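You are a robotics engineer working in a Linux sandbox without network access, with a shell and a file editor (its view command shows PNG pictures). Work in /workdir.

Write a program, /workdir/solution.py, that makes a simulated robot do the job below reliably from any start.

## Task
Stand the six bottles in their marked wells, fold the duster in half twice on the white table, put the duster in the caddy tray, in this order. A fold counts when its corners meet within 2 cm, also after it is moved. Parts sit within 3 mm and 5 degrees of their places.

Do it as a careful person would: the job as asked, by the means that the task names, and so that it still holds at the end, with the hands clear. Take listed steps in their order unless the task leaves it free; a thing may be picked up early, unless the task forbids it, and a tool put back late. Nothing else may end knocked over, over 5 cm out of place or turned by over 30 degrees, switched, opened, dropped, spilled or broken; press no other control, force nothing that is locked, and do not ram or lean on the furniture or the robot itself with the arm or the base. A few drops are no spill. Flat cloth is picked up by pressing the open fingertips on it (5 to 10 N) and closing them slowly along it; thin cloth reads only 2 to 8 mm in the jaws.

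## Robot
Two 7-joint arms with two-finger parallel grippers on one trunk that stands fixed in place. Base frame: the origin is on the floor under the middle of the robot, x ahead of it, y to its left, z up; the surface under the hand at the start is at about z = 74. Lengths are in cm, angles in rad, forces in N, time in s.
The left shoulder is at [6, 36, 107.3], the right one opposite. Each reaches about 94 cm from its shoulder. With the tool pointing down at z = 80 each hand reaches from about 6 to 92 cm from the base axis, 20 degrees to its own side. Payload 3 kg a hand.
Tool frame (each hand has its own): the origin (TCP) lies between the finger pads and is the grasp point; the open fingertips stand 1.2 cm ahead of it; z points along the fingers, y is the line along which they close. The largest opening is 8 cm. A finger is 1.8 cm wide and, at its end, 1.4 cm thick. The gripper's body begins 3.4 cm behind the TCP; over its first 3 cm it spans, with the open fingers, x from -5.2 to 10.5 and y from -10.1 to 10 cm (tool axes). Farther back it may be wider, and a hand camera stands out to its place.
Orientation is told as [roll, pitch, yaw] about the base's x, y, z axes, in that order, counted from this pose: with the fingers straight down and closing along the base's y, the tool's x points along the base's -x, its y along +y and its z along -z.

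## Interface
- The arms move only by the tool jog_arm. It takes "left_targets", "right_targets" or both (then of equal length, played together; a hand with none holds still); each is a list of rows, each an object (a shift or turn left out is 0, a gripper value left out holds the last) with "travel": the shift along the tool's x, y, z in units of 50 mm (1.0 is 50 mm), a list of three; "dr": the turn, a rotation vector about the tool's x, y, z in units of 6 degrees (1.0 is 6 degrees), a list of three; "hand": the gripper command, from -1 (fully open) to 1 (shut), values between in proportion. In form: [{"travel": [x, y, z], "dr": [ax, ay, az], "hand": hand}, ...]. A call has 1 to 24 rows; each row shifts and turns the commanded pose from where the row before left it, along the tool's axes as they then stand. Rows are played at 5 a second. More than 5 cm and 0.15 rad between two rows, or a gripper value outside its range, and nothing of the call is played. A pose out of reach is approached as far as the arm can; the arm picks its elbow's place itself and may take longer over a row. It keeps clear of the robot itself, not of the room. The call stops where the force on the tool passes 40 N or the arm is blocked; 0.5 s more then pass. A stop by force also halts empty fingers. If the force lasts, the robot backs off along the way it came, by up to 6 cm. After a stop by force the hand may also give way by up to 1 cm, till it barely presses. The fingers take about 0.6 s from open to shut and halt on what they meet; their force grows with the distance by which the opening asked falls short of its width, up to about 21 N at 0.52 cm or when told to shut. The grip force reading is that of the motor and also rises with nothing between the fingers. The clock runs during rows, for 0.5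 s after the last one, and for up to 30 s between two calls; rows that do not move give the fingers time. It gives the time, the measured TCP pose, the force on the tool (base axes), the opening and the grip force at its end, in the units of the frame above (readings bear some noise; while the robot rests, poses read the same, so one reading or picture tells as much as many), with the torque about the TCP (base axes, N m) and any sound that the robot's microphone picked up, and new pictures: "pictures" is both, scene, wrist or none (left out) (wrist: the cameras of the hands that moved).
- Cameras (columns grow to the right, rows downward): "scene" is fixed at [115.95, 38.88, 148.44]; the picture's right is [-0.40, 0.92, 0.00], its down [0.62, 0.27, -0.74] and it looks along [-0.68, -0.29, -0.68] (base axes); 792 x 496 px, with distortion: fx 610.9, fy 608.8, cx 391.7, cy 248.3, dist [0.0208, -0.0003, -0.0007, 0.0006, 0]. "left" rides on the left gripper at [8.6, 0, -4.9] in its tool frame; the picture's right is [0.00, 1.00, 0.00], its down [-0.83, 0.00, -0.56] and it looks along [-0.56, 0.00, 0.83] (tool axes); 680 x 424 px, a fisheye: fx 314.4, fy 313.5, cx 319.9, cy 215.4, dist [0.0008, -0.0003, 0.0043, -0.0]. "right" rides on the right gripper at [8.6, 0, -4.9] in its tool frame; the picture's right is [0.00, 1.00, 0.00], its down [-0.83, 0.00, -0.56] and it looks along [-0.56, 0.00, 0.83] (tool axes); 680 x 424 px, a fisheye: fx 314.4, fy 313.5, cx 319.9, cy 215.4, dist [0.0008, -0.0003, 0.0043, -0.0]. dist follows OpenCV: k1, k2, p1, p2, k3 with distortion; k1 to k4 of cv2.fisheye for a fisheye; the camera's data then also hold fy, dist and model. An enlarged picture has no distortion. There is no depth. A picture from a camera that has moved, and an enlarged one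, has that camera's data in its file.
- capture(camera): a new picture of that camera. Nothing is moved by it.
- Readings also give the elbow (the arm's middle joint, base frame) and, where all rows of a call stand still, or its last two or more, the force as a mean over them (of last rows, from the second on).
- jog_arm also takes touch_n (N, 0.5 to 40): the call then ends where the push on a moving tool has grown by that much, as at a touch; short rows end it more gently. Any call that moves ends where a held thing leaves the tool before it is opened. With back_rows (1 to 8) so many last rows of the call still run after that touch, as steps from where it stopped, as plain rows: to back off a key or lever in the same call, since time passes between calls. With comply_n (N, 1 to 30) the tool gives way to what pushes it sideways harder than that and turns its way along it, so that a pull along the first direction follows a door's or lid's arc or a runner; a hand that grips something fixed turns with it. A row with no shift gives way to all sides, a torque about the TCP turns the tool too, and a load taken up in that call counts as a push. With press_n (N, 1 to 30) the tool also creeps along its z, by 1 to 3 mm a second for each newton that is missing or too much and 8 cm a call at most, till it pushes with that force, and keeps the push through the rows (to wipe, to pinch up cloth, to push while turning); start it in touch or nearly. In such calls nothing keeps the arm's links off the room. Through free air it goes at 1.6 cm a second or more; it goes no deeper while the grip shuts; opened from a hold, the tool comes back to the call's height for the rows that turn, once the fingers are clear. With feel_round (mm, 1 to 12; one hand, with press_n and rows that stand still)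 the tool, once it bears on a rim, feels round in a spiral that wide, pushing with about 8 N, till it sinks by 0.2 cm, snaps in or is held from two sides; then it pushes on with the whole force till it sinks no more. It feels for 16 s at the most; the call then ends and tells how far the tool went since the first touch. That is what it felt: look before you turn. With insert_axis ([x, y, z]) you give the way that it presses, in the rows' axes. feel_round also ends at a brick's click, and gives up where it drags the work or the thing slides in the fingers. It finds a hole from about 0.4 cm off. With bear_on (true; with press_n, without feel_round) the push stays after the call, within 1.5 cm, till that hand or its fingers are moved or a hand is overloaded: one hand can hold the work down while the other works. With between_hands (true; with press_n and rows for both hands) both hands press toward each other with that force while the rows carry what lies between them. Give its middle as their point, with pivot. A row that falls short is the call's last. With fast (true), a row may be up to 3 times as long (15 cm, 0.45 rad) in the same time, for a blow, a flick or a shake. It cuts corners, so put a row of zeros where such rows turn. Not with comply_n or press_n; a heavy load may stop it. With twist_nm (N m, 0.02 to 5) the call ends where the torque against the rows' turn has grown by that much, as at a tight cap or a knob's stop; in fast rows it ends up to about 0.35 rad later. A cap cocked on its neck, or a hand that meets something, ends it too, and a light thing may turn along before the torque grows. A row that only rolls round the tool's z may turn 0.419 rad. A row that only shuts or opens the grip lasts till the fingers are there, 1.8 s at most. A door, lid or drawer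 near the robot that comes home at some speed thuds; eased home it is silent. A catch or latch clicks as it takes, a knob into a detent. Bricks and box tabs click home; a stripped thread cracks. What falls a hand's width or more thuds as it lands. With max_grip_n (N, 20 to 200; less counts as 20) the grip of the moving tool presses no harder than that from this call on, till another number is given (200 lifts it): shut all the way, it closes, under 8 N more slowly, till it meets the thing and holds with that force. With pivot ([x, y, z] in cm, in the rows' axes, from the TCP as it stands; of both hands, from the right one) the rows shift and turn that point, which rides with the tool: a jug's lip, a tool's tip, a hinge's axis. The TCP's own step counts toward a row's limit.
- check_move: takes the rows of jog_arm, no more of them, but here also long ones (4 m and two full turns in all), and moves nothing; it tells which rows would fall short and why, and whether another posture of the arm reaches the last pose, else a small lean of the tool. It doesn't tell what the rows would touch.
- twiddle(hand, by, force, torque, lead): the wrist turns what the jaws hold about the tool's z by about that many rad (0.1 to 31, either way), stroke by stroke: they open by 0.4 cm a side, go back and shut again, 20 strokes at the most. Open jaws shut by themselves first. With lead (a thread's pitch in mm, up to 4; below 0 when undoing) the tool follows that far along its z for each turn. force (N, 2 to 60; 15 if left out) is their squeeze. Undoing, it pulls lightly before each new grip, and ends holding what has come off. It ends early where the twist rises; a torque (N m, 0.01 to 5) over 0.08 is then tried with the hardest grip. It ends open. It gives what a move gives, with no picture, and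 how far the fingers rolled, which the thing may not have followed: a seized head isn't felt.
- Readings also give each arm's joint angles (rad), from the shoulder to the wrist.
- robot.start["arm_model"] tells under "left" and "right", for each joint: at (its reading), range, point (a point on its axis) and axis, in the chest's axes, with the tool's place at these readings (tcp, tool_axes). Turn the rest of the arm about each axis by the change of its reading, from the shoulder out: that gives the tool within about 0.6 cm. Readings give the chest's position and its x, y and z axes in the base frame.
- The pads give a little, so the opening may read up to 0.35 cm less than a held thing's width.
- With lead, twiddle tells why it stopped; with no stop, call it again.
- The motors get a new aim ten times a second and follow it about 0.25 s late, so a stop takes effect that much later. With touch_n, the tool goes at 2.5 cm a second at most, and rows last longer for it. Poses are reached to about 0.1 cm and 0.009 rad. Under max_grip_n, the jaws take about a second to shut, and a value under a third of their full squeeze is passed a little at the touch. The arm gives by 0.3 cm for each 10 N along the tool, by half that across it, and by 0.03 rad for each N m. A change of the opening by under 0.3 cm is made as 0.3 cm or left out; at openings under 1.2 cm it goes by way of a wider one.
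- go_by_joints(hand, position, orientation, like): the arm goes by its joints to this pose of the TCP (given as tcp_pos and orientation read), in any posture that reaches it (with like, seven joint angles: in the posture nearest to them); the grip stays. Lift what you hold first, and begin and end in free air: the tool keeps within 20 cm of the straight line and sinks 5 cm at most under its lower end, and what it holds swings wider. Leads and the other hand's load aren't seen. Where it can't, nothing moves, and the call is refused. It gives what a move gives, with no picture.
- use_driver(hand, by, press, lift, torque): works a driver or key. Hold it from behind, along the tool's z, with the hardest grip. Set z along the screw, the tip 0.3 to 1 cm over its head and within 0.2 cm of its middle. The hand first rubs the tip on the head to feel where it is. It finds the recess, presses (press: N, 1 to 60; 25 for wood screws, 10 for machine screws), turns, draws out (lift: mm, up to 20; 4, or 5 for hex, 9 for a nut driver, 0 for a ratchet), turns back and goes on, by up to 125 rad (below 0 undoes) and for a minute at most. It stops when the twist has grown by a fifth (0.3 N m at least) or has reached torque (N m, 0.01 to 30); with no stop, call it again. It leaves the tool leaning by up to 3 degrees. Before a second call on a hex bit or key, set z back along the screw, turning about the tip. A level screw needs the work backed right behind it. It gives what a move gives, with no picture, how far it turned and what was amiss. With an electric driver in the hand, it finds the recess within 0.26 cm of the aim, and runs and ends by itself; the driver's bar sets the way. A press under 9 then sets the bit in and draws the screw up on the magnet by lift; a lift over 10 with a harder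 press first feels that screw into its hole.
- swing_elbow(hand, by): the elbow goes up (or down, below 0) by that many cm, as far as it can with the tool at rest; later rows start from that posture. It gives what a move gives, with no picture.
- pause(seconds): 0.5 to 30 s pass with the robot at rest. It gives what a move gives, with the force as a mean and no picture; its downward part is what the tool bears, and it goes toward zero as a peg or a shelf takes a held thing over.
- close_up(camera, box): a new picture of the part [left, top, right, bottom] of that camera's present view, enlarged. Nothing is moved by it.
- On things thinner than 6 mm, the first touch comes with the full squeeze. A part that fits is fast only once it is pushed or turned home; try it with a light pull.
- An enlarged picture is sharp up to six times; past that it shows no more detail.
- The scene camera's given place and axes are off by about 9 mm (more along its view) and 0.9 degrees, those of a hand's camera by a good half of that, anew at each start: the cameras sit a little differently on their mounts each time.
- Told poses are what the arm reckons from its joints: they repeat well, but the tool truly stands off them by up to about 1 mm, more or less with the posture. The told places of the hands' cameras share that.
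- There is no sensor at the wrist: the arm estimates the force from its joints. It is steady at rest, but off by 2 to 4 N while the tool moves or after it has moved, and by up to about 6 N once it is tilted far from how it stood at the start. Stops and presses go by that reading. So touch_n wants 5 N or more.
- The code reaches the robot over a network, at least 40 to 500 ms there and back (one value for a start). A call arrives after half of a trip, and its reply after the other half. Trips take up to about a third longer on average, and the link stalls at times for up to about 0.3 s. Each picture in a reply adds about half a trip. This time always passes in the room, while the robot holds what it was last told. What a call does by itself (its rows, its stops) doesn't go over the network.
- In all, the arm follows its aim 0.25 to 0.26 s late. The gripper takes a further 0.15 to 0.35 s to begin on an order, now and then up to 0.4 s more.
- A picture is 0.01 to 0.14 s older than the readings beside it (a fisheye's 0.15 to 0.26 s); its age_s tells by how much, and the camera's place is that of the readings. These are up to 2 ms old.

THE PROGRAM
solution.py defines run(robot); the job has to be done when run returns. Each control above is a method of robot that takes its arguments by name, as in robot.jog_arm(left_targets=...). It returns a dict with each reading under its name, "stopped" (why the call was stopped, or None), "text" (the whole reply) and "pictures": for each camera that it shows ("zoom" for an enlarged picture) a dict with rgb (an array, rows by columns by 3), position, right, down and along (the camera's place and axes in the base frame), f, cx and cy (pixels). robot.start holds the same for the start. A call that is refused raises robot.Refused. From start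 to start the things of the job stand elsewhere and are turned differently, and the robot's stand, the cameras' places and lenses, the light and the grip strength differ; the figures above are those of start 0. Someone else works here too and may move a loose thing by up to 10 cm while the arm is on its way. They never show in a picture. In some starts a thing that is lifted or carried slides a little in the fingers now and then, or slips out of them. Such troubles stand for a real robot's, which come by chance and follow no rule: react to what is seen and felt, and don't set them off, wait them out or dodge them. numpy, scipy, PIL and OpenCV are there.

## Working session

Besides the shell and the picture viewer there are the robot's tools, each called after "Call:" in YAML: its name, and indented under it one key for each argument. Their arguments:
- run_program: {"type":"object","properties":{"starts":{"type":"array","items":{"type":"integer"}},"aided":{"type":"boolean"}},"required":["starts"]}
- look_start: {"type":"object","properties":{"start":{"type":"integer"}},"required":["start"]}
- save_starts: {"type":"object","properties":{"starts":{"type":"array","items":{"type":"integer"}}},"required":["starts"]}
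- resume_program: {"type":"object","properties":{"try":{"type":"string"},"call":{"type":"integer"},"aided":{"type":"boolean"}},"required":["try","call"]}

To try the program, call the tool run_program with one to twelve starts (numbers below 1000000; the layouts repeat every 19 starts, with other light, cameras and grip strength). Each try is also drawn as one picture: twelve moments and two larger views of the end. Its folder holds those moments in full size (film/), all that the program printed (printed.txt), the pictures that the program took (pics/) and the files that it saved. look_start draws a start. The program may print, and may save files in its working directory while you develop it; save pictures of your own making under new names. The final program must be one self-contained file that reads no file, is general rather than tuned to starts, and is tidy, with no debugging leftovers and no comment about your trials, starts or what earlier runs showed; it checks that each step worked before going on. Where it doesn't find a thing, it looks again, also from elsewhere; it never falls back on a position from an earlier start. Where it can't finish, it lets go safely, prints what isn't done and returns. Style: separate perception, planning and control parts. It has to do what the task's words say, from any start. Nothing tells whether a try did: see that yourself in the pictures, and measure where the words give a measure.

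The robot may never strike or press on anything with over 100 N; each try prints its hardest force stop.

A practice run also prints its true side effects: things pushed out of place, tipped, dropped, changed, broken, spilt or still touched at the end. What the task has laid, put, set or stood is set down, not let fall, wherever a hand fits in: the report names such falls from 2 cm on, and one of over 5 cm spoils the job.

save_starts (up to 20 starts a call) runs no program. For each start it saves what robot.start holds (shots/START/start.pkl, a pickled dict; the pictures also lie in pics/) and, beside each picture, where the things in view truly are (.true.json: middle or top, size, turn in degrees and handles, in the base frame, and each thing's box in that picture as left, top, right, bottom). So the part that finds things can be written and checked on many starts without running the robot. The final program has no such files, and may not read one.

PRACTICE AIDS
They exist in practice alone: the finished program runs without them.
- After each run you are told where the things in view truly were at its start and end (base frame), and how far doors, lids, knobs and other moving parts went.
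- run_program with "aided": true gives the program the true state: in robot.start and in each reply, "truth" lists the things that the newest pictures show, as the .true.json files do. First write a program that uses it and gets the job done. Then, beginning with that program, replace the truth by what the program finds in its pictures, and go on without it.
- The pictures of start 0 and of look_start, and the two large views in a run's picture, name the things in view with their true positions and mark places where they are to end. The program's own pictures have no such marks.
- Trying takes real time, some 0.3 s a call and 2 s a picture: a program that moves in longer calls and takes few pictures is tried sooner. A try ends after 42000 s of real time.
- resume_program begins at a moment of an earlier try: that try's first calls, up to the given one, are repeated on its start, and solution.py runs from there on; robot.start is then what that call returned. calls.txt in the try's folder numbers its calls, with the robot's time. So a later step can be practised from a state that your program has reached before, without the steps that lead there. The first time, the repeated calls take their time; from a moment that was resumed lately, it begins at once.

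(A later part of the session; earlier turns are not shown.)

```bash
cd /workdir; wc -l src/*.py; cat src/a_head.py src/b_see.py
```

```text
  143 src/a_head.py
  323 src/b_see.py
  107 src/c_plan.py
  449 src/d_ctl.py
  138 src/p0.py
   25 src/t0.py
   25 src/t1.py
   26 src/t2.py
    5 src/t3.py
   15 src/t4.py
   14 src/t5.py
   10 src/t6.py
    8 src/t7.py
    6 src/t8.py
   53 src/z_debug.py
 1347 total
"""Stand six bottles in a caddy, fold a duster twice and lay it in the caddy's tray.

Lengths are in cm and angles in rad, in the robot's base frame. All looking is done
with the left hand's camera, whose mounting is first calibrated on the caddy's wells.
"""
import math
from collections import namedtuple

import cv2
import numpy as np
from scipy.optimize import least_squares
from scipy.spatial.transform import Rotation

# ======================================================================================
# The things and the hand
# ======================================================================================

NOMINAL_TABLE = 74.0
PLYWOOD_DEPTH = 1.9  # of the middle of the brown band in the table's side

# Each bottle has a well of its own width, marked with its name and colour.
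Kind = namedtuple("Kind", "name radius height hue well_offset")
KINDS = (
    Kind("oil", 1.80, 8.6, 24, 10.2),
    Kind("cleaner", 1.60, 8.6, 142, 5.6),
    Kind("navy paint", 1.45, 7.6, 228, 1.3),
    Kind("grey paint", 1.30, 7.6, None, -2.8),
    Kind("stain", 1.20, 8.1, 0, -6.8),
    Kind("glue", 1.05, 8.6, 44, -10.7),
)
TALLEST = max(kind.height for kind in KINDS)
# How far below a bottle's top its bands end.
CAP, SHOULDER, LABEL_TOP, LABEL_FOOT = 1.6, 2.0, 2.4, 4.85

CADDY_HALF = np.array([13.2, 13.3])
CADDY_HEIGHT, CADDY_FLOOR = 3.0, 0.6
WELL_ROW, WELL_PLAY = 10.5, 0.06
TRAY_MIDDLE, TRAY_HALF = -2.4, np.array([12.4, 10.0])

DUSTER_SIDE, DUSTER_HUE = 29.7, 210

FINGERTIP = 1.2
CAMERA_PLACE, CAMERA_PITCH = np.array([8.6, 0.0, -4.9]), 0.594

# ======================================================================================
# Geometry
# ======================================================================================

AHEAD, LEFT, UP = np.eye(3)
QUARTER = math.pi / 2
FINGERS_DOWN = np.diag([-1.0, 1.0, -1.0])

Pose = namedtuple("Pose", "place axes")
Bottle = namedtuple("Bottle", "kind top axis")  # the axis points from the foot to the top


def length(vector):
    return np.linalg.norm(vector, axis=-1)


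def unit(vector):
    return vector / np.maximum(length(vector), 1e-9)[..., None]


def ramp(value, low, high):
    return np.clip((value - low) / (high - low), 0, 1)


def turn(rotation_vector):
    return Rotation.from_rotvec(rotation_vector).as_matrix()


def turn_between(axes, other):
    """The rotation vector, in the first axes, that leads to the other axes."""
    return Rotation.from_matrix(axes.T @ other).as_rotvec()


def righting(axis):
    """The smallest rotation that makes an axis point up."""
    return turn(unit(np.cross(axis, UP)) * math.acos(np.clip(axis[2], -1, 1)))


def heading(vector):
    return math.atan2(vector[1], vector[0])


def direction(angle):
    return np.stack([np.cos(angle), np.sin(angle), 0 * angle], -1)


def circle(count):
    return direction(np.arange(count) * 2 * math.pi / count)


def at_height(points, z):
    flat = np.asarray(points, float)[..., :2]
    return np.concatenate([flat, np.full_like(flat[..., :1], z)], -1)


def grid(xs, ys, z):
    return at_height(np.stack(np.meshgrid(xs, ys, indexing="ij"), -1), z)


def hand_axes(yaw=0.0, lean=0.0, toward=0.0):
    """Fingers down, turned by yaw, then leaned so that they point toward a heading."""
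    return turn(lean * direction(toward - QUARTER)) @ turn(yaw * UP) @ FINGERS_DOWN


def shifted(pose, shift):
    return Pose(pose.place + shift, pose.axes)


def cap_radius(kind):
    return min(1.2, kind.radius - 0.2)


def foot_of(bottle):
    return bottle.top - bottle.kind.height * bottle.axis


def carried(bottle, pose, to):
    """Where a bottle gets to when the hand that holds it goes to another pose."""
    rotation = to.axes @ pose.axes.T
    return Bottle(bottle.kind, to.place + rotation @ (bottle.top - pose.place),
                  rotation @ bottle.axis)


class Caddy(namedtuple("Caddy", "x y yaw rim")):
    def point(self, along, across):
        """A point at the rim's height; the wells lie toward positive across."""
        return np.array([self.x, self.y, self.rim]) + turn(self.yaw * UP) @ [along, across, 0]

    def local(self, points):
        return ((points - self.point(0, 0)) @ turn(self.yaw * UP))[..., :2]

    def well(self, kind):
        return self.point(kind.well_offset, WELL_ROW)

    def seated(self, kind):
        floor = self.well(kind) - (CADDY_HEIGHT - CADDY_FLOOR) * UP
        return Bottle(kind, floor + kind.height * UP, UP)


# ======================================================================================
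# Perception
# ======================================================================================

class Camera:
    """The geometry of a fisheye picture; mount is the camera's shift and turn on the hand."""

    def __init__(self, picture, mount):
        axes = np.array([picture[key] for key in ("right", "down", "along")], float).T
        axes = Rotation.from_matrix(axes).as_matrix()
        self.place = np.array(picture["position"], float) + axes @ mount[:3]
        self.axes = axes @ turn(mount[3:])
        self.focal = np.array([picture["f"], picture["fy"]])
        self.centre = np.array([picture["cx"], picture["cy"]])
        self.bend = np.r_[picture["dist"][3::-1], 1.0]

    def project(self, points):
        local = (points - self.place) @ self.axes
        aside = np.maximum(length(local[..., :2]), 1e-9)
        angle = np.arctan2(aside, local[..., 2])
        scale = angle * np.polyval(self.bend, angle ** 2) / aside
        return local[..., :2] * scale[..., None] * self.focal + self.centre

    def on_plane(self, pixels, z):
        flat = (pixels - self.centre) / self.focal
        bent = angle = length(flat)[..., None]
        for _ in range(6):
            angle = bent / np.polyval(self.bend, angle ** 2)
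        rays = np.concatenate([unit(flat) * np.sin(angle), np.cos(angle)], -1) @ self.axes.T
        return self.place + rays * (z - self.place[2]) / rays[..., 2:]


class View(Camera):
    """A picture with its colours balanced so that the table is about (1, 1, 1)."""

    def __init__(self, picture, mount):
        super().__init__(picture, mount)
        self.picture = picture
        rgb = cv2.GaussianBlur(picture["rgb"].astype(np.float32), (0, 0), 0.7) + 1
        neutral = rgb[(rgb.min(-1) > 0.82 * rgb.max(-1)) & (rgb.min(-1) > 70)]
        white = np.median(neutral, axis=0) if len(neutral) > 500 else np.full(3, 160)
        self.rgb = rgb / white.astype(np.float32)
        self.hue, self.saturation, self.value = cv2.split(cv2.cvtColor(self.rgb, cv2.COLOR_RGB2HSV))
        self.red, _, blue = cv2.split(self.rgb)
        self.pale = self.rgb.min(-1)
        self.brown = (self.red - blue) / (self.red + blue)

    def read(self, image, points):
        return read_pixels(image, self.project(points))

    def hue_error(self, hue):
        return abs((self.hue - hue + 180) % 360 - 180)


def read_pixels(image, pixels):
    """Values at a two-dimensional array of pixels; NaN outside the picture."""
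    pixels = pixels.astype(np.float32)
    return cv2.remap(image, pixels[..., 0], pixels[..., 1], cv2.INTER_LINEAR,
                     borderValue=(np.nan,) * 3)


def find_steps(image, pixels, normals, reach):
    """The shift along each normal to the strongest step up in brightness, and its strength."""
    shifts = np.arange(-reach - 1.5, reach + 1.6, 0.5)
    values = read_pixels(image, pixels[:, None] + normals[:, None] * shifts[:, None])
    level = (values[:, 4:] + values[:, :-4]).max(1, keepdims=True)
    rise = np.nan_to_num((values[:, 4:] - values[:, :-4]) / level)
    best = 1 + rise[:, 1:-1].argmax(1)
    before, peak, after = (rise[np.arange(len(best)), best + i] for i in (-1, 0, 1))
    between = (before - after) / np.minimum(before - 2 * peak + after, -1e-6)
    strength = peak * ((peak >= before) & (peak >= after))
    return shifts[2 + best] + 0.25 * np.clip(between, -2, 2), strength


def fit_edges(view, image, model, guess, spread, reaches):
    """Fit a model's parameters, which may stray from the guess by about spread, to a picture.

    The model gives points on edges, the edges' directions and their brighter sides.
    Returns the parameters and which of the points were seen where they belong.
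    """
    guess, spread = np.array(guess, float), np.array(spread, float)
    fit = guess.copy()
    for reach in reaches:
        points, along, bright = model(fit)
        pixels = view.project(points)
        normals = unit(view.project(points + 0.01 * along) - pixels)[:, ::-1] * [1, -1]

        def moved_by(other):
            return ((view.project(other) - pixels) * normals).sum(-1)

        normals *= np.sign(moved_by(points + 0.01 * bright))[:, None]
        shifts, strength = find_steps(image, pixels, normals, reach)
        slope = np.stack([1e3 * moved_by(model(fit + 1e-3 * nudge)[0])
                          for nudge in np.diag(spread)], -1)
        trust = (strength > 0.03) * np.minimum(strength / 0.1, 1)
        step = np.zeros(len(fit))
        for scale in (reach, reach / 2, 0.7, 0.5, 0.5):
            weighted = slope.T * trust / (1 + ((shifts - slope @ step) / scale) ** 2) ** 2
            step = np.linalg.solve(weighted @ slope + np.eye(len(fit)),
                                   weighted @ shifts + (guess - fit) / spread)
        fit += step * spread
    return fit, (trust > 0) & (abs(shifts - slope @ step) < 0.8)


def well_rims(centres, kinds):
    out = circle(40)
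    points = [centre + (kind.radius + WELL_PLAY) * out for centre, kind in zip(centres, kinds)]
    out = np.tile(out, (len(kinds), 1))
    return np.vstack(points), np.cross(UP, out), out


def fit_well(view, kind, guess):
    """The middle of a well's rim near the guess, or None."""
    fit, seen = fit_edges(view, view.red, lambda xy: well_rims([np.r_[xy, guess[2]]], [kind]),
                          guess[:2], [1, 1], (12, 8, 4, 2, 2))
    return np.r_[fit, guess[2]] if seen.mean() > 0.6 else None


def find_caddy(view, rim, empty):
    """The caddy, found by its wooden bar and the rims of the empty wells, or None."""
    cell, middle = 0.25, np.array([45.0, 10.0, 0.0])
    span = np.arange(-45, 45, cell)
    wood = (ramp(view.brown, 0.05, 0.15) * np.minimum(view.red, 1.3)).astype(np.float32)
    top = np.nan_to_num(view.read(wood, middle + grid(span, span, rim)))
    xs, ys = np.arange(-15, 15.01, cell), np.arange(-3, 5.3, cell)
    x, y, _ = grid(xs, ys, 0).transpose(2, 0, 1)
    bar = ((abs(x) < CADDY_HALF[0]) & (y < CADDY_HALF[1] - WELL_ROW)).astype(np.float32)
    for kind in KINDS:
        bar[np.hypot(x - kind.well_offset, y) < kind.radius] = 0.3
    scores, guesses = [], []
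    for degrees in range(0, 360, 3):
        warp = cv2.getRotationMatrix2D((45 / cell, 45 / cell), -degrees, 1)
        match = cv2.matchTemplate(cv2.warpAffine(top, warp, top.shape), bar - bar.mean(), cv2.TM_CCORR)
        _, score, _, (column, row) = cv2.minMaxLoc(match)
        yaw = math.radians(degrees)
        centre = middle + turn(yaw * UP) @ [span[row] - xs[0], span[column] - ys[0] - WELL_ROW, 0]
        scores.append(score)
        guesses.append([centre[0], centre[1], yaw, rim])
    scores = np.array(scores)
    peaks = (scores >= np.roll(scores, 1)) & (scores >= np.roll(scores, -1))

    def rims(fit):
        return well_rims([Caddy(*fit).well(kind) for kind in empty], empty)

    spread = [1, 1, 0.1, 0.5] if len(empty) > 2 else [1, 1, 0.01, 0.05]
    fits = [fit_edges(view, view.red, rims, guesses[i], spread, (7, 4, 2, 2))
            for i in np.argsort(-scores * peaks)[:6]]
    fit, seen = max(fits, key=lambda pair: pair[1].mean())
    return Caddy(*fit) if seen.mean() > 0.7 else None


def calibrate(pictures, caddy):
    """The camera's mounting and the caddy that best explain the wells in several pictures."""
    def sightings_in(picture):
        view = View(picture, mount)
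        rough = find_caddy(view, caddy.rim, KINDS)
        if rough is None or length(rough.point(0, 0) - caddy.point(0, 0)) > 2.5:
            return []
        wells = [(kind, fit_well(view, kind, rough.well(kind))) for kind in KINDS]
        return [(kind, view.project(well)) for kind, well in wells if well is not None]

    def misfit(fit):
        guess, errors = Caddy(*fit[6:]), [fit[:3] / 0.4, fit[3:6] / 0.007]
        for picture, seen in sightings:
            spots = Camera(picture, fit[:6]).on_plane(np.array([at for _, at in seen]), guess.rim)
            errors.append((spots - [guess.well(kind) for kind, _ in seen]).ravel() / 0.03)
        return np.concatenate(errors)

    mount = np.zeros(6)
    sightings = [(picture, sightings_in(picture)) for picture in pictures]
    sightings = [(picture, seen) for picture, seen in sightings if len(seen) >= 4]
    if len(sightings) < len(pictures) - 1:
        return None
    result = least_squares(misfit, np.r_[mount, caddy], loss="soft_l1", x_scale="jac")
    return (result.x[:6], Caddy(*result.x[6:])) if np.std(result.fun) < 1.5 else None


def find_table_edge(view, table, inside):
    """The y of the table's left edge, from its plywood side seen from outside, or None."""
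    xs, ys = view.place[0] + np.arange(-15, 15, 0.25), np.arange(inside, view.place[1] - 2, 0.05)
    if len(ys) < 40:
        return None
    brown = np.median(np.nan_to_num(view.read(view.brown, grid(xs, ys, table - PLYWOOD_DEPTH))), 0)
    ridge = brown[12:-12] - np.maximum(brown[:-24], brown[24:])
    return ys[12 + ridge.argmax()] if ridge.max() > 0.04 else None


def bottle_colours(view, kind):
    """Three maps: paleness, being white, and having this bottle's colour."""
    if kind.hue is None:
        coloured = ramp(view.saturation, 0.3, 0.2)
    else:
        coloured = ramp(view.hue_error(kind.hue), 14, 7) * ramp(view.saturation, 0.15, 0.35)
    return np.dstack([view.pale, ramp(view.saturation, 0.35, 0.2), coloured]).astype(np.float32)


def bottle_likeness(view, colours, kind, tops, axis):
    """How well a bottle with its top at each of these points would match, from 0 to 1."""
    def band(depth, radius, angles):
        front = view.place - tops
        front = unit(front - (front @ axis)[:, None] * axis)[:, None]
        angles = np.array(angles)[:, None]
        out = np.cos(angles) * front + np.sin(angles) * np.cross(axis, front)
        return np.nan_to_num(view.read(colours, tops[:, None] - depth * axis + radius * out))

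    def contrast(white, dark):
        step = ramp(1 - dark[..., 0] / np.maximum(white[..., 0], 0.3), 0.05, 0.3)
        return (step * white[..., 1] * dark[..., 2]).mean(1)

    if len(tops) > 30000:
        return np.concatenate([bottle_likeness(view, colours, kind, part, axis)
                               for part in np.array_split(tops, 2)])
    likeness = np.zeros(len(tops))
    cap, neck = cap_radius(kind), (kind.radius + cap_radius(kind)) / 2 + 0.1
    hopeful = contrast(band(0.8, cap, [0]), band(SHOULDER - 0.1, neck, [0])) > 0.1
    if hopeful.any():
        tops, angles = tops[hopeful], [-0.8, -0.3, 0.3, 0.8]
        shoulder = band(SHOULDER - 0.1, neck, angles)
        body = band(LABEL_FOOT + 0.6, kind.radius, [-0.6, -0.2, 0.2, 0.6])
        likeness[hopeful] = np.sqrt(contrast(band(LABEL_FOOT - 0.45, kind.radius, angles), body)
                                    * contrast(band(LABEL_TOP + 0.45, kind.radius, angles), shoulder)
                                    * contrast(band(1.0, cap, angles), shoulder)
                                    * contrast(band(0.0, 0.5, [0, 1.6, 3.1, 4.7]), shoulder))
    return likeness


def bottle_rings(view, bottle):
    """The near halves of the three sharp edges that run round a bottle."""
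    kind, top, axis = bottle
    front = view.place - top
    front = unit(front - (front @ axis) * axis)
    angles = np.linspace(-1.15, 1.15, 21)[:, None]
    out = np.cos(angles) * front + np.sin(angles) * np.cross(axis, front)
    points = [top - LABEL_FOOT * axis + kind.radius * out, top - LABEL_TOP * axis + kind.radius * out,
              top - CAP * axis + cap_radius(kind) * out]
    bright = [axis + 0 * out, -axis + 0 * out, axis - out]
    return np.vstack(points), np.tile(np.cross(axis, out), (3, 1)), np.vstack(bright)


def fit_bottle(view, bottle, shifts, turns=(), reaches=(5, 3, 2, 2)):
    """A bottle fitted to a picture within these shifts and turns, and the share of it seen."""
    freedom = np.array([[*shift, 0, 0, 0] for shift in shifts] + [[0, 0, 0, *by] for by in turns])

    def placed(fit):
        shift, by = np.split(fit @ freedom, 2)
        axis = turn(by) @ bottle.axis
        return Bottle(bottle.kind, bottle.top + shift + SHOULDER * (axis - bottle.axis), axis)

    fit, seen = fit_edges(view, view.pale, lambda fit: bottle_rings(view, placed(fit)),
                          np.zeros(len(freedom)), np.ones(len(freedom)), reaches)
    return placed(fit), seen.mean()


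def find_standing(views, kind, floor, xs, ys):
    """The bottle of this kind that stands within a region, or None."""
    tops = grid(xs, ys, floor + kind.height).reshape(-1, 3)
    likeness = np.array([bottle_likeness(view, bottle_colours(view, kind), kind, tops, UP)
                         for view in views])
    total, found = likeness.sum(0), []
    for _ in range(4):
        best = total.argmax()
        if total[best] < 0.4:
            break
        fits = [fit_bottle(view, Bottle(kind, tops[best], UP), [AHEAD, LEFT]) for view in views]
        bottle, seen = max(fits, key=lambda pair: pair[1])
        if seen > 0.6:
            found.append((total[best] * seen, bottle))
        total[length(tops - tops[best]) < 1.5] = 0
    return max(found, key=lambda pair: pair[0])[1] if found else None


def find_held(view, expected, hand):
    """The bottle in the fingers, in which it may have slid or swung, or None."""
    across, closing, along = hand.axes.T
    colours, kind, guesses = bottle_colours(view, expected.kind), expected.kind, []
    slides = grid(np.arange(-1.2, 1.21, 0.1), np.arange(-1.5, 2.01, 0.1), 0).reshape(-1, 3)
    for swing in np.arange(-0.6, 0.61, 0.05):
        pivoted = carried(expected, hand, Pose(hand.place, turn(swing * closing) @ hand.axes))
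        tops = pivoted.top + slides @ [across, along, closing]
        likeness = bottle_likeness(view, colours, kind, tops, pivoted.axis)
        best = (likeness - 0.02 * length(slides)).argmax()
        guesses.append((likeness[best] - 0.1 * abs(swing), Bottle(kind, tops[best], pivoted.axis)))
    guesses.sort(key=lambda pair: -pair[0])
    fits = [fit_bottle(view, guess, [across, along, 0.2 * closing], [0.2 * closing, 0.01 * across],
                       (10, 6, 4, 2, 2)) for guess in [expected] + [pair[1] for pair in guesses[:6]]]
    bottle, seen = max(fits, key=lambda pair: pair[1])
    return bottle if seen > 0.6 else None


class Cloth(namedtuple("Cloth", "points whole")):
    """The duster's outline on a level plane; whole tells that none of it is out of view."""

    def corners(self):
        """Far left, near left, near right and far right."""
        (_, _), (_, _), degrees = cv2.minAreaRect(self.points[:, :2].astype(np.float32))
        yaw = math.radians((degrees + 45) % 90 - 45)
        return np.array([self.points[(self.points @ direction(yaw + (0.5 + i) * QUARTER)).argmax()]
                         for i in range(4)])

    def sides(self):
        """The lengths of the left, near, right and far sides."""
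        corners = self.corners()
        return length(corners - np.roll(corners, -1, 0))

    def middle(self):
        return self.corners().mean(0)


def find_duster(view, z, cell=0.1):
    """The largest patch of the duster's blue as it would lie at this height, or None."""
    points = grid(np.arange(18, 105, cell), view.place[1] + np.arange(-45, 45, cell), z)
    blue = ramp(view.hue_error(DUSTER_HUE), 16, 10) * ramp(view.saturation, 0.15, 0.5)
    blue = view.read(blue.astype(np.float32), points)
    mask = cv2.morphologyEx((blue > 0.55).astype(np.uint8), cv2.MORPH_OPEN, np.ones((5, 5)))
    outlines, _ = cv2.findContours(mask, cv2.RETR_EXTERNAL, cv2.CHAIN_APPROX_NONE)
    outline = max(outlines, key=cv2.contourArea, default=None)
    if outline is None or cv2.contourArea(outline) * cell ** 2 < 40:
        return None
    columns, rows = outline[:, 0].T
    unseen = cv2.dilate(np.isnan(blue).astype(np.uint8), np.ones((7, 7)))
    return Cloth(points[rows, columns], not unseen[rows, columns].any())
```

```bash
cd /workdir; cat src/c_plan.py; cat src/z_debug.py; cat src/build.sh
```

```text
# ======================================================================================
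# Planning
# ======================================================================================

GRIP_DEPTH = 1.8  # of the grasp point below a bottle's top
FINGER_ROOM = 0.7  # between an open finger and the bottle


class Reach:
    """Tells how many cm an arm has to spare in a pose."""

    def __init__(self, start, hand):
        model = start["arm_model"][hand]
        shoulder, elbow, wrist = np.array(model["point"], float)[[0, 3, 4]]
        self.shoulder = np.array(start["chest position"]) + shoulder
        self.arm = length(elbow - shoulder) + length(wrist - elbow)
        self.along, self.aside = self.split(model["tcp"] - wrist, np.array(model["tool_axes"][2]))

    @staticmethod
    def split(vector, axis):
        return vector @ axis, length(np.cross(vector, axis))

    def spare(self, pose):
        along, aside = self.split(pose.place - self.shoulder, pose.axes[:, 2])
        return self.arm - math.hypot(along - self.along, aside - self.aside)


def viewpoint(eye, yaw, pitch=CAMERA_PITCH):
    """The pose that puts the camera at eye, looking along yaw and pitch up from straight down."""
    axes = hand_axes(yaw, pitch - CAMERA_PITCH, yaw)
    return Pose(np.array(eye, float) - axes @ CAMERA_PLACE, axes)


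def surface_points(bottle):
    kind, top, axis = bottle
    out = circle(16) @ righting(axis)
    depths = np.r_[0, 0.8, np.arange(SHOULDER, kind.height + 0.1, 0.8)]
    return np.vstack([top - depth * axis + out * (cap_radius(kind) if depth < CAP else kind.radius)
                      for depth in depths])


def hand_clearance(pose, opening, points):
    """The least distance from these points to the fingers and the gripper's body."""
    if not len(points):
        return math.inf
    local = (points - pose.place) @ pose.axes
    local[:, 1] = abs(local[:, 1])
    pad = opening / 2
    boxes = (([-0.9, pad, -0.8], [0.9, pad + 1.5, FINGERTIP]),
             ([-1.1, pad, -3.4], [1.1, pad + 2.7, -0.8]),
             ([-5.2, 0, -25], [10.5, 10.1, -3.4]))
    return min(length(local - np.clip(local, low, high)).min() for low, high in boxes)


def opening_for(kind):
    return 2 * (kind.radius + FINGER_ROOM)


def plan_grasp(bottle, obstacles, reach):
    """The cost and pose of the best grasp of a standing bottle, or None."""
    outward, options = heading(bottle.top - reach.shoulder), []
    for lean in (0.0, 0.3, 0.45, 0.6, 0.75):
        place = bottle.top - (GRIP_DEPTH + lean) * UP
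        yaws = [outward, outward - math.pi] if lean else np.radians(np.arange(-120, 61, 15))
        for yaw in yaws:
            pose = Pose(place, hand_axes(yaw, lean, outward))
            spare, room = reach.spare(pose), hand_clearance(pose, opening_for(bottle.kind), obstacles)
            if spare > 0.3 and room > 0.15:
                cost = (10 * max(0.55 - room, 0) + 0.3 * abs(yaw) + 4 * max(1.2 - spare, 0)
                        + (2 + 3 * lean if lean else 0))
                options.append((cost, pose))
    return min(options, key=lambda option: option[0], default=None)


def holding_upright(bottle, hand, foot, yaw=None):
    """The pose that stands a held bottle on a point, turned to this yaw if one is given."""
    axes = righting(bottle.axis) @ hand.axes
    if yaw is not None:
        axes = turn((yaw + QUARTER - heading(axes[:, 1])) * UP) @ axes
    return Pose(foot - foot_of(carried(bottle, hand, Pose(np.zeros(3), axes))), axes)


SIDES = {"left": 1, "right": -1}
PINCH_SPAN, PINCH_OPENING, PINCH_FORCE = 10.0, 4.0, 7.0
OVERHANG = 2.5  # of the folded strip beyond the table's edge, where it can be clamped


def pinch_poses(middle, yaw, z, pitch=0.0):
    """Both hands on a line across the duster, their wrists leaning apart."""
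    return {hand: Pose(at_height(middle, z) + side * PINCH_SPAN * direction(yaw + QUARTER),
                       turn(-pitch * LEFT) @ hand_axes(yaw - QUARTER, 0.2, yaw - side * QUARTER))
            for hand, side in SIDES.items()}


def first_fold_path(edge, table):
    """Lifted by its middle line, the duster hangs doubled; this trails it flat toward the robot."""
    y = edge + OVERHANG - DUSTER_SIDE / 2
    return [pinch_poses([x, y], 0.0, table + height, pitch) for x, height, pitch in
            ((75.5, 18, 0.35), (74.5, 16, 0.35), (67.5, 11, 0.3), (59.5, 4, 0.2), (58, 2.8, 0.2))]


def fingertips_at(x, y, z, lean=0.0, yaw=0.0):
    """The pose with the fingertips at a point, leaning in over the table's left edge."""
    axes = hand_axes(yaw, lean, yaw - QUARTER)
    return Pose(np.array([x, y, z]) - FINGERTIP * axes[:, 2], axes)




# ---- development hooks
np.set_printoptions(precision=2, suppress=True, linewidth=160)
NAMES=dict(zip(KINDS,['wood oil bottle','door cleaner bottle','navy paint bottle','grey paint bottle','cherry stain bottle','wood glue bottle']))
import builtins
def print(*a):
    with open('log.txt','a') as f: builtins.print(*a,file=f)
G={'truth':{},'n':0,'arms':None}
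def _truth(reply):
    t=reply.get('truth') or []
    if isinstance(t,dict): t=t['things']
    return {x['name']:x for x in t}
def _wrap(owner,name,after):
    f=getattr(owner,name) if not isinstance(owner,dict) else owner[name]
    def g(*a,**k):
        r=f(*a,**k); after(r,*a,**k); return r
    if isinstance(owner,dict): owner[name]=g
    else: setattr(owner,name,g)
def _t(): return f"[{G['arms'].state['time_s']:.0f}]"
_wrap(Arms,'__init__',lambda r,s,robot:G.update(arms=s))
_wrap(Arms,'picture',lambda r,s:G['truth'].update(_truth(s.state)))
_wrap(Arms,'play',lambda r,s,rows,**k:r and print(_t(),'  stop',r[:90],s.pose().place,s.state['left_force'],s.gap()))
def _err(b):
    t=G['truth'].get(NAMES[b.kind])
    return '' if t is None else f"err {(b.top+foot_of(b))/2-t['centre']} tilt {t.get('tilt')}"
_wrap(Workplace,'calibrate',lambda r,s:print(_t(),'mount',s.mount[:3],s.mount[3:]*100,np.array(s.caddy),G['truth'].get('care caddy',{}).get('centre')))
def _survey(r,s):
    print(_t(),'survey edge',s.edge,s.arms.state['left_joint angles'])
    for b in s.loose.values(): print('   ',b.kind.name,b.top,_err(b))
_wrap(Workplace,'survey',_survey)
_wrap(BottleWork,'sight',lambda r,s,k,g:print(_t(),'sight',k.name,r.place,'yaw',round(yaw_of(r.axes),2),'z',r.axes[:,2],_err(s.place.loose[k])))
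_wrap(BottleWork,'take',lambda r,s,k,g:print(_t(),'took',k.name,(r.top-s.arms.pose().place)@s.arms.pose().axes,s.arms.gap(),_err(r),s.arms.state['left_joint angles']))
def _held(r,view,e,hand):
    if r is not None: print(_t(),'held dtop',(r.top-e.top)@hand.axes,'dfoot',(foot_of(r)-foot_of(e))@hand.axes,_err(r),G['arms'].gap())
_wrap(globals(),'find_held',_held)
_wrap(Arms,'feel',lambda r,s,p,*a,**k:print(_t(),'  feel',r,s.pose().place-p.place))
_wrap(BottleWork,'insert',lambda r,s,b:print(_t(),'seated',b.kind.name))
def _true_cloth():
    d=G['truth'].get('duster')
    if not d: return ''
    c=np.array(d['own_corners']); k=lambda i,j: round(float(length(c[i]-c[j])),1)
    return f"\n      true {c.tolist()} top {d['top_z']} AB {k(0,1)} CD {k(2,3)} AD {k(0,3)} BC {k(1,2)} AC {k(0,2)} BD {k(1,3)}"
_wrap(DusterWork,'find',lambda r,s,*a:print(_t(),'cloth',r.corners()[:,:2].round(1).tolist(),r.sides(),'area',round(cv2.contourArea(r.points[:,:2].astype(np.float32))),_true_cloth()))
_wrap(DusterWork,'lower_end',lambda r,s:print(_t(),'lower end',r,s.arms.pose().place,s.arms.gap(),_true_cloth()))
_wrap(DusterWork,'pinch',lambda r,s:print(_t(),'pinched',[(s.arms.pose(h).place,s.arms.gap(h)) for h in SIDES]))
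_wrap(DusterWork,'clamp',lambda r,s,*a:print(_t(),'clamped',s.arms.pose().place,s.arms.gap(),s.arms.state['left_force']))
_run=run
def run(robot):
    import traceback
    try: _run(robot)
    except Exception:
        print(traceback.format_exc()); builtins.print(traceback.format_exc()[-300:])
cd /workdir/src; cat a_head.py b_see.py c_plan.py d_ctl.py "$@" > ../solution.py; python -m py_compile ../solution.py
```

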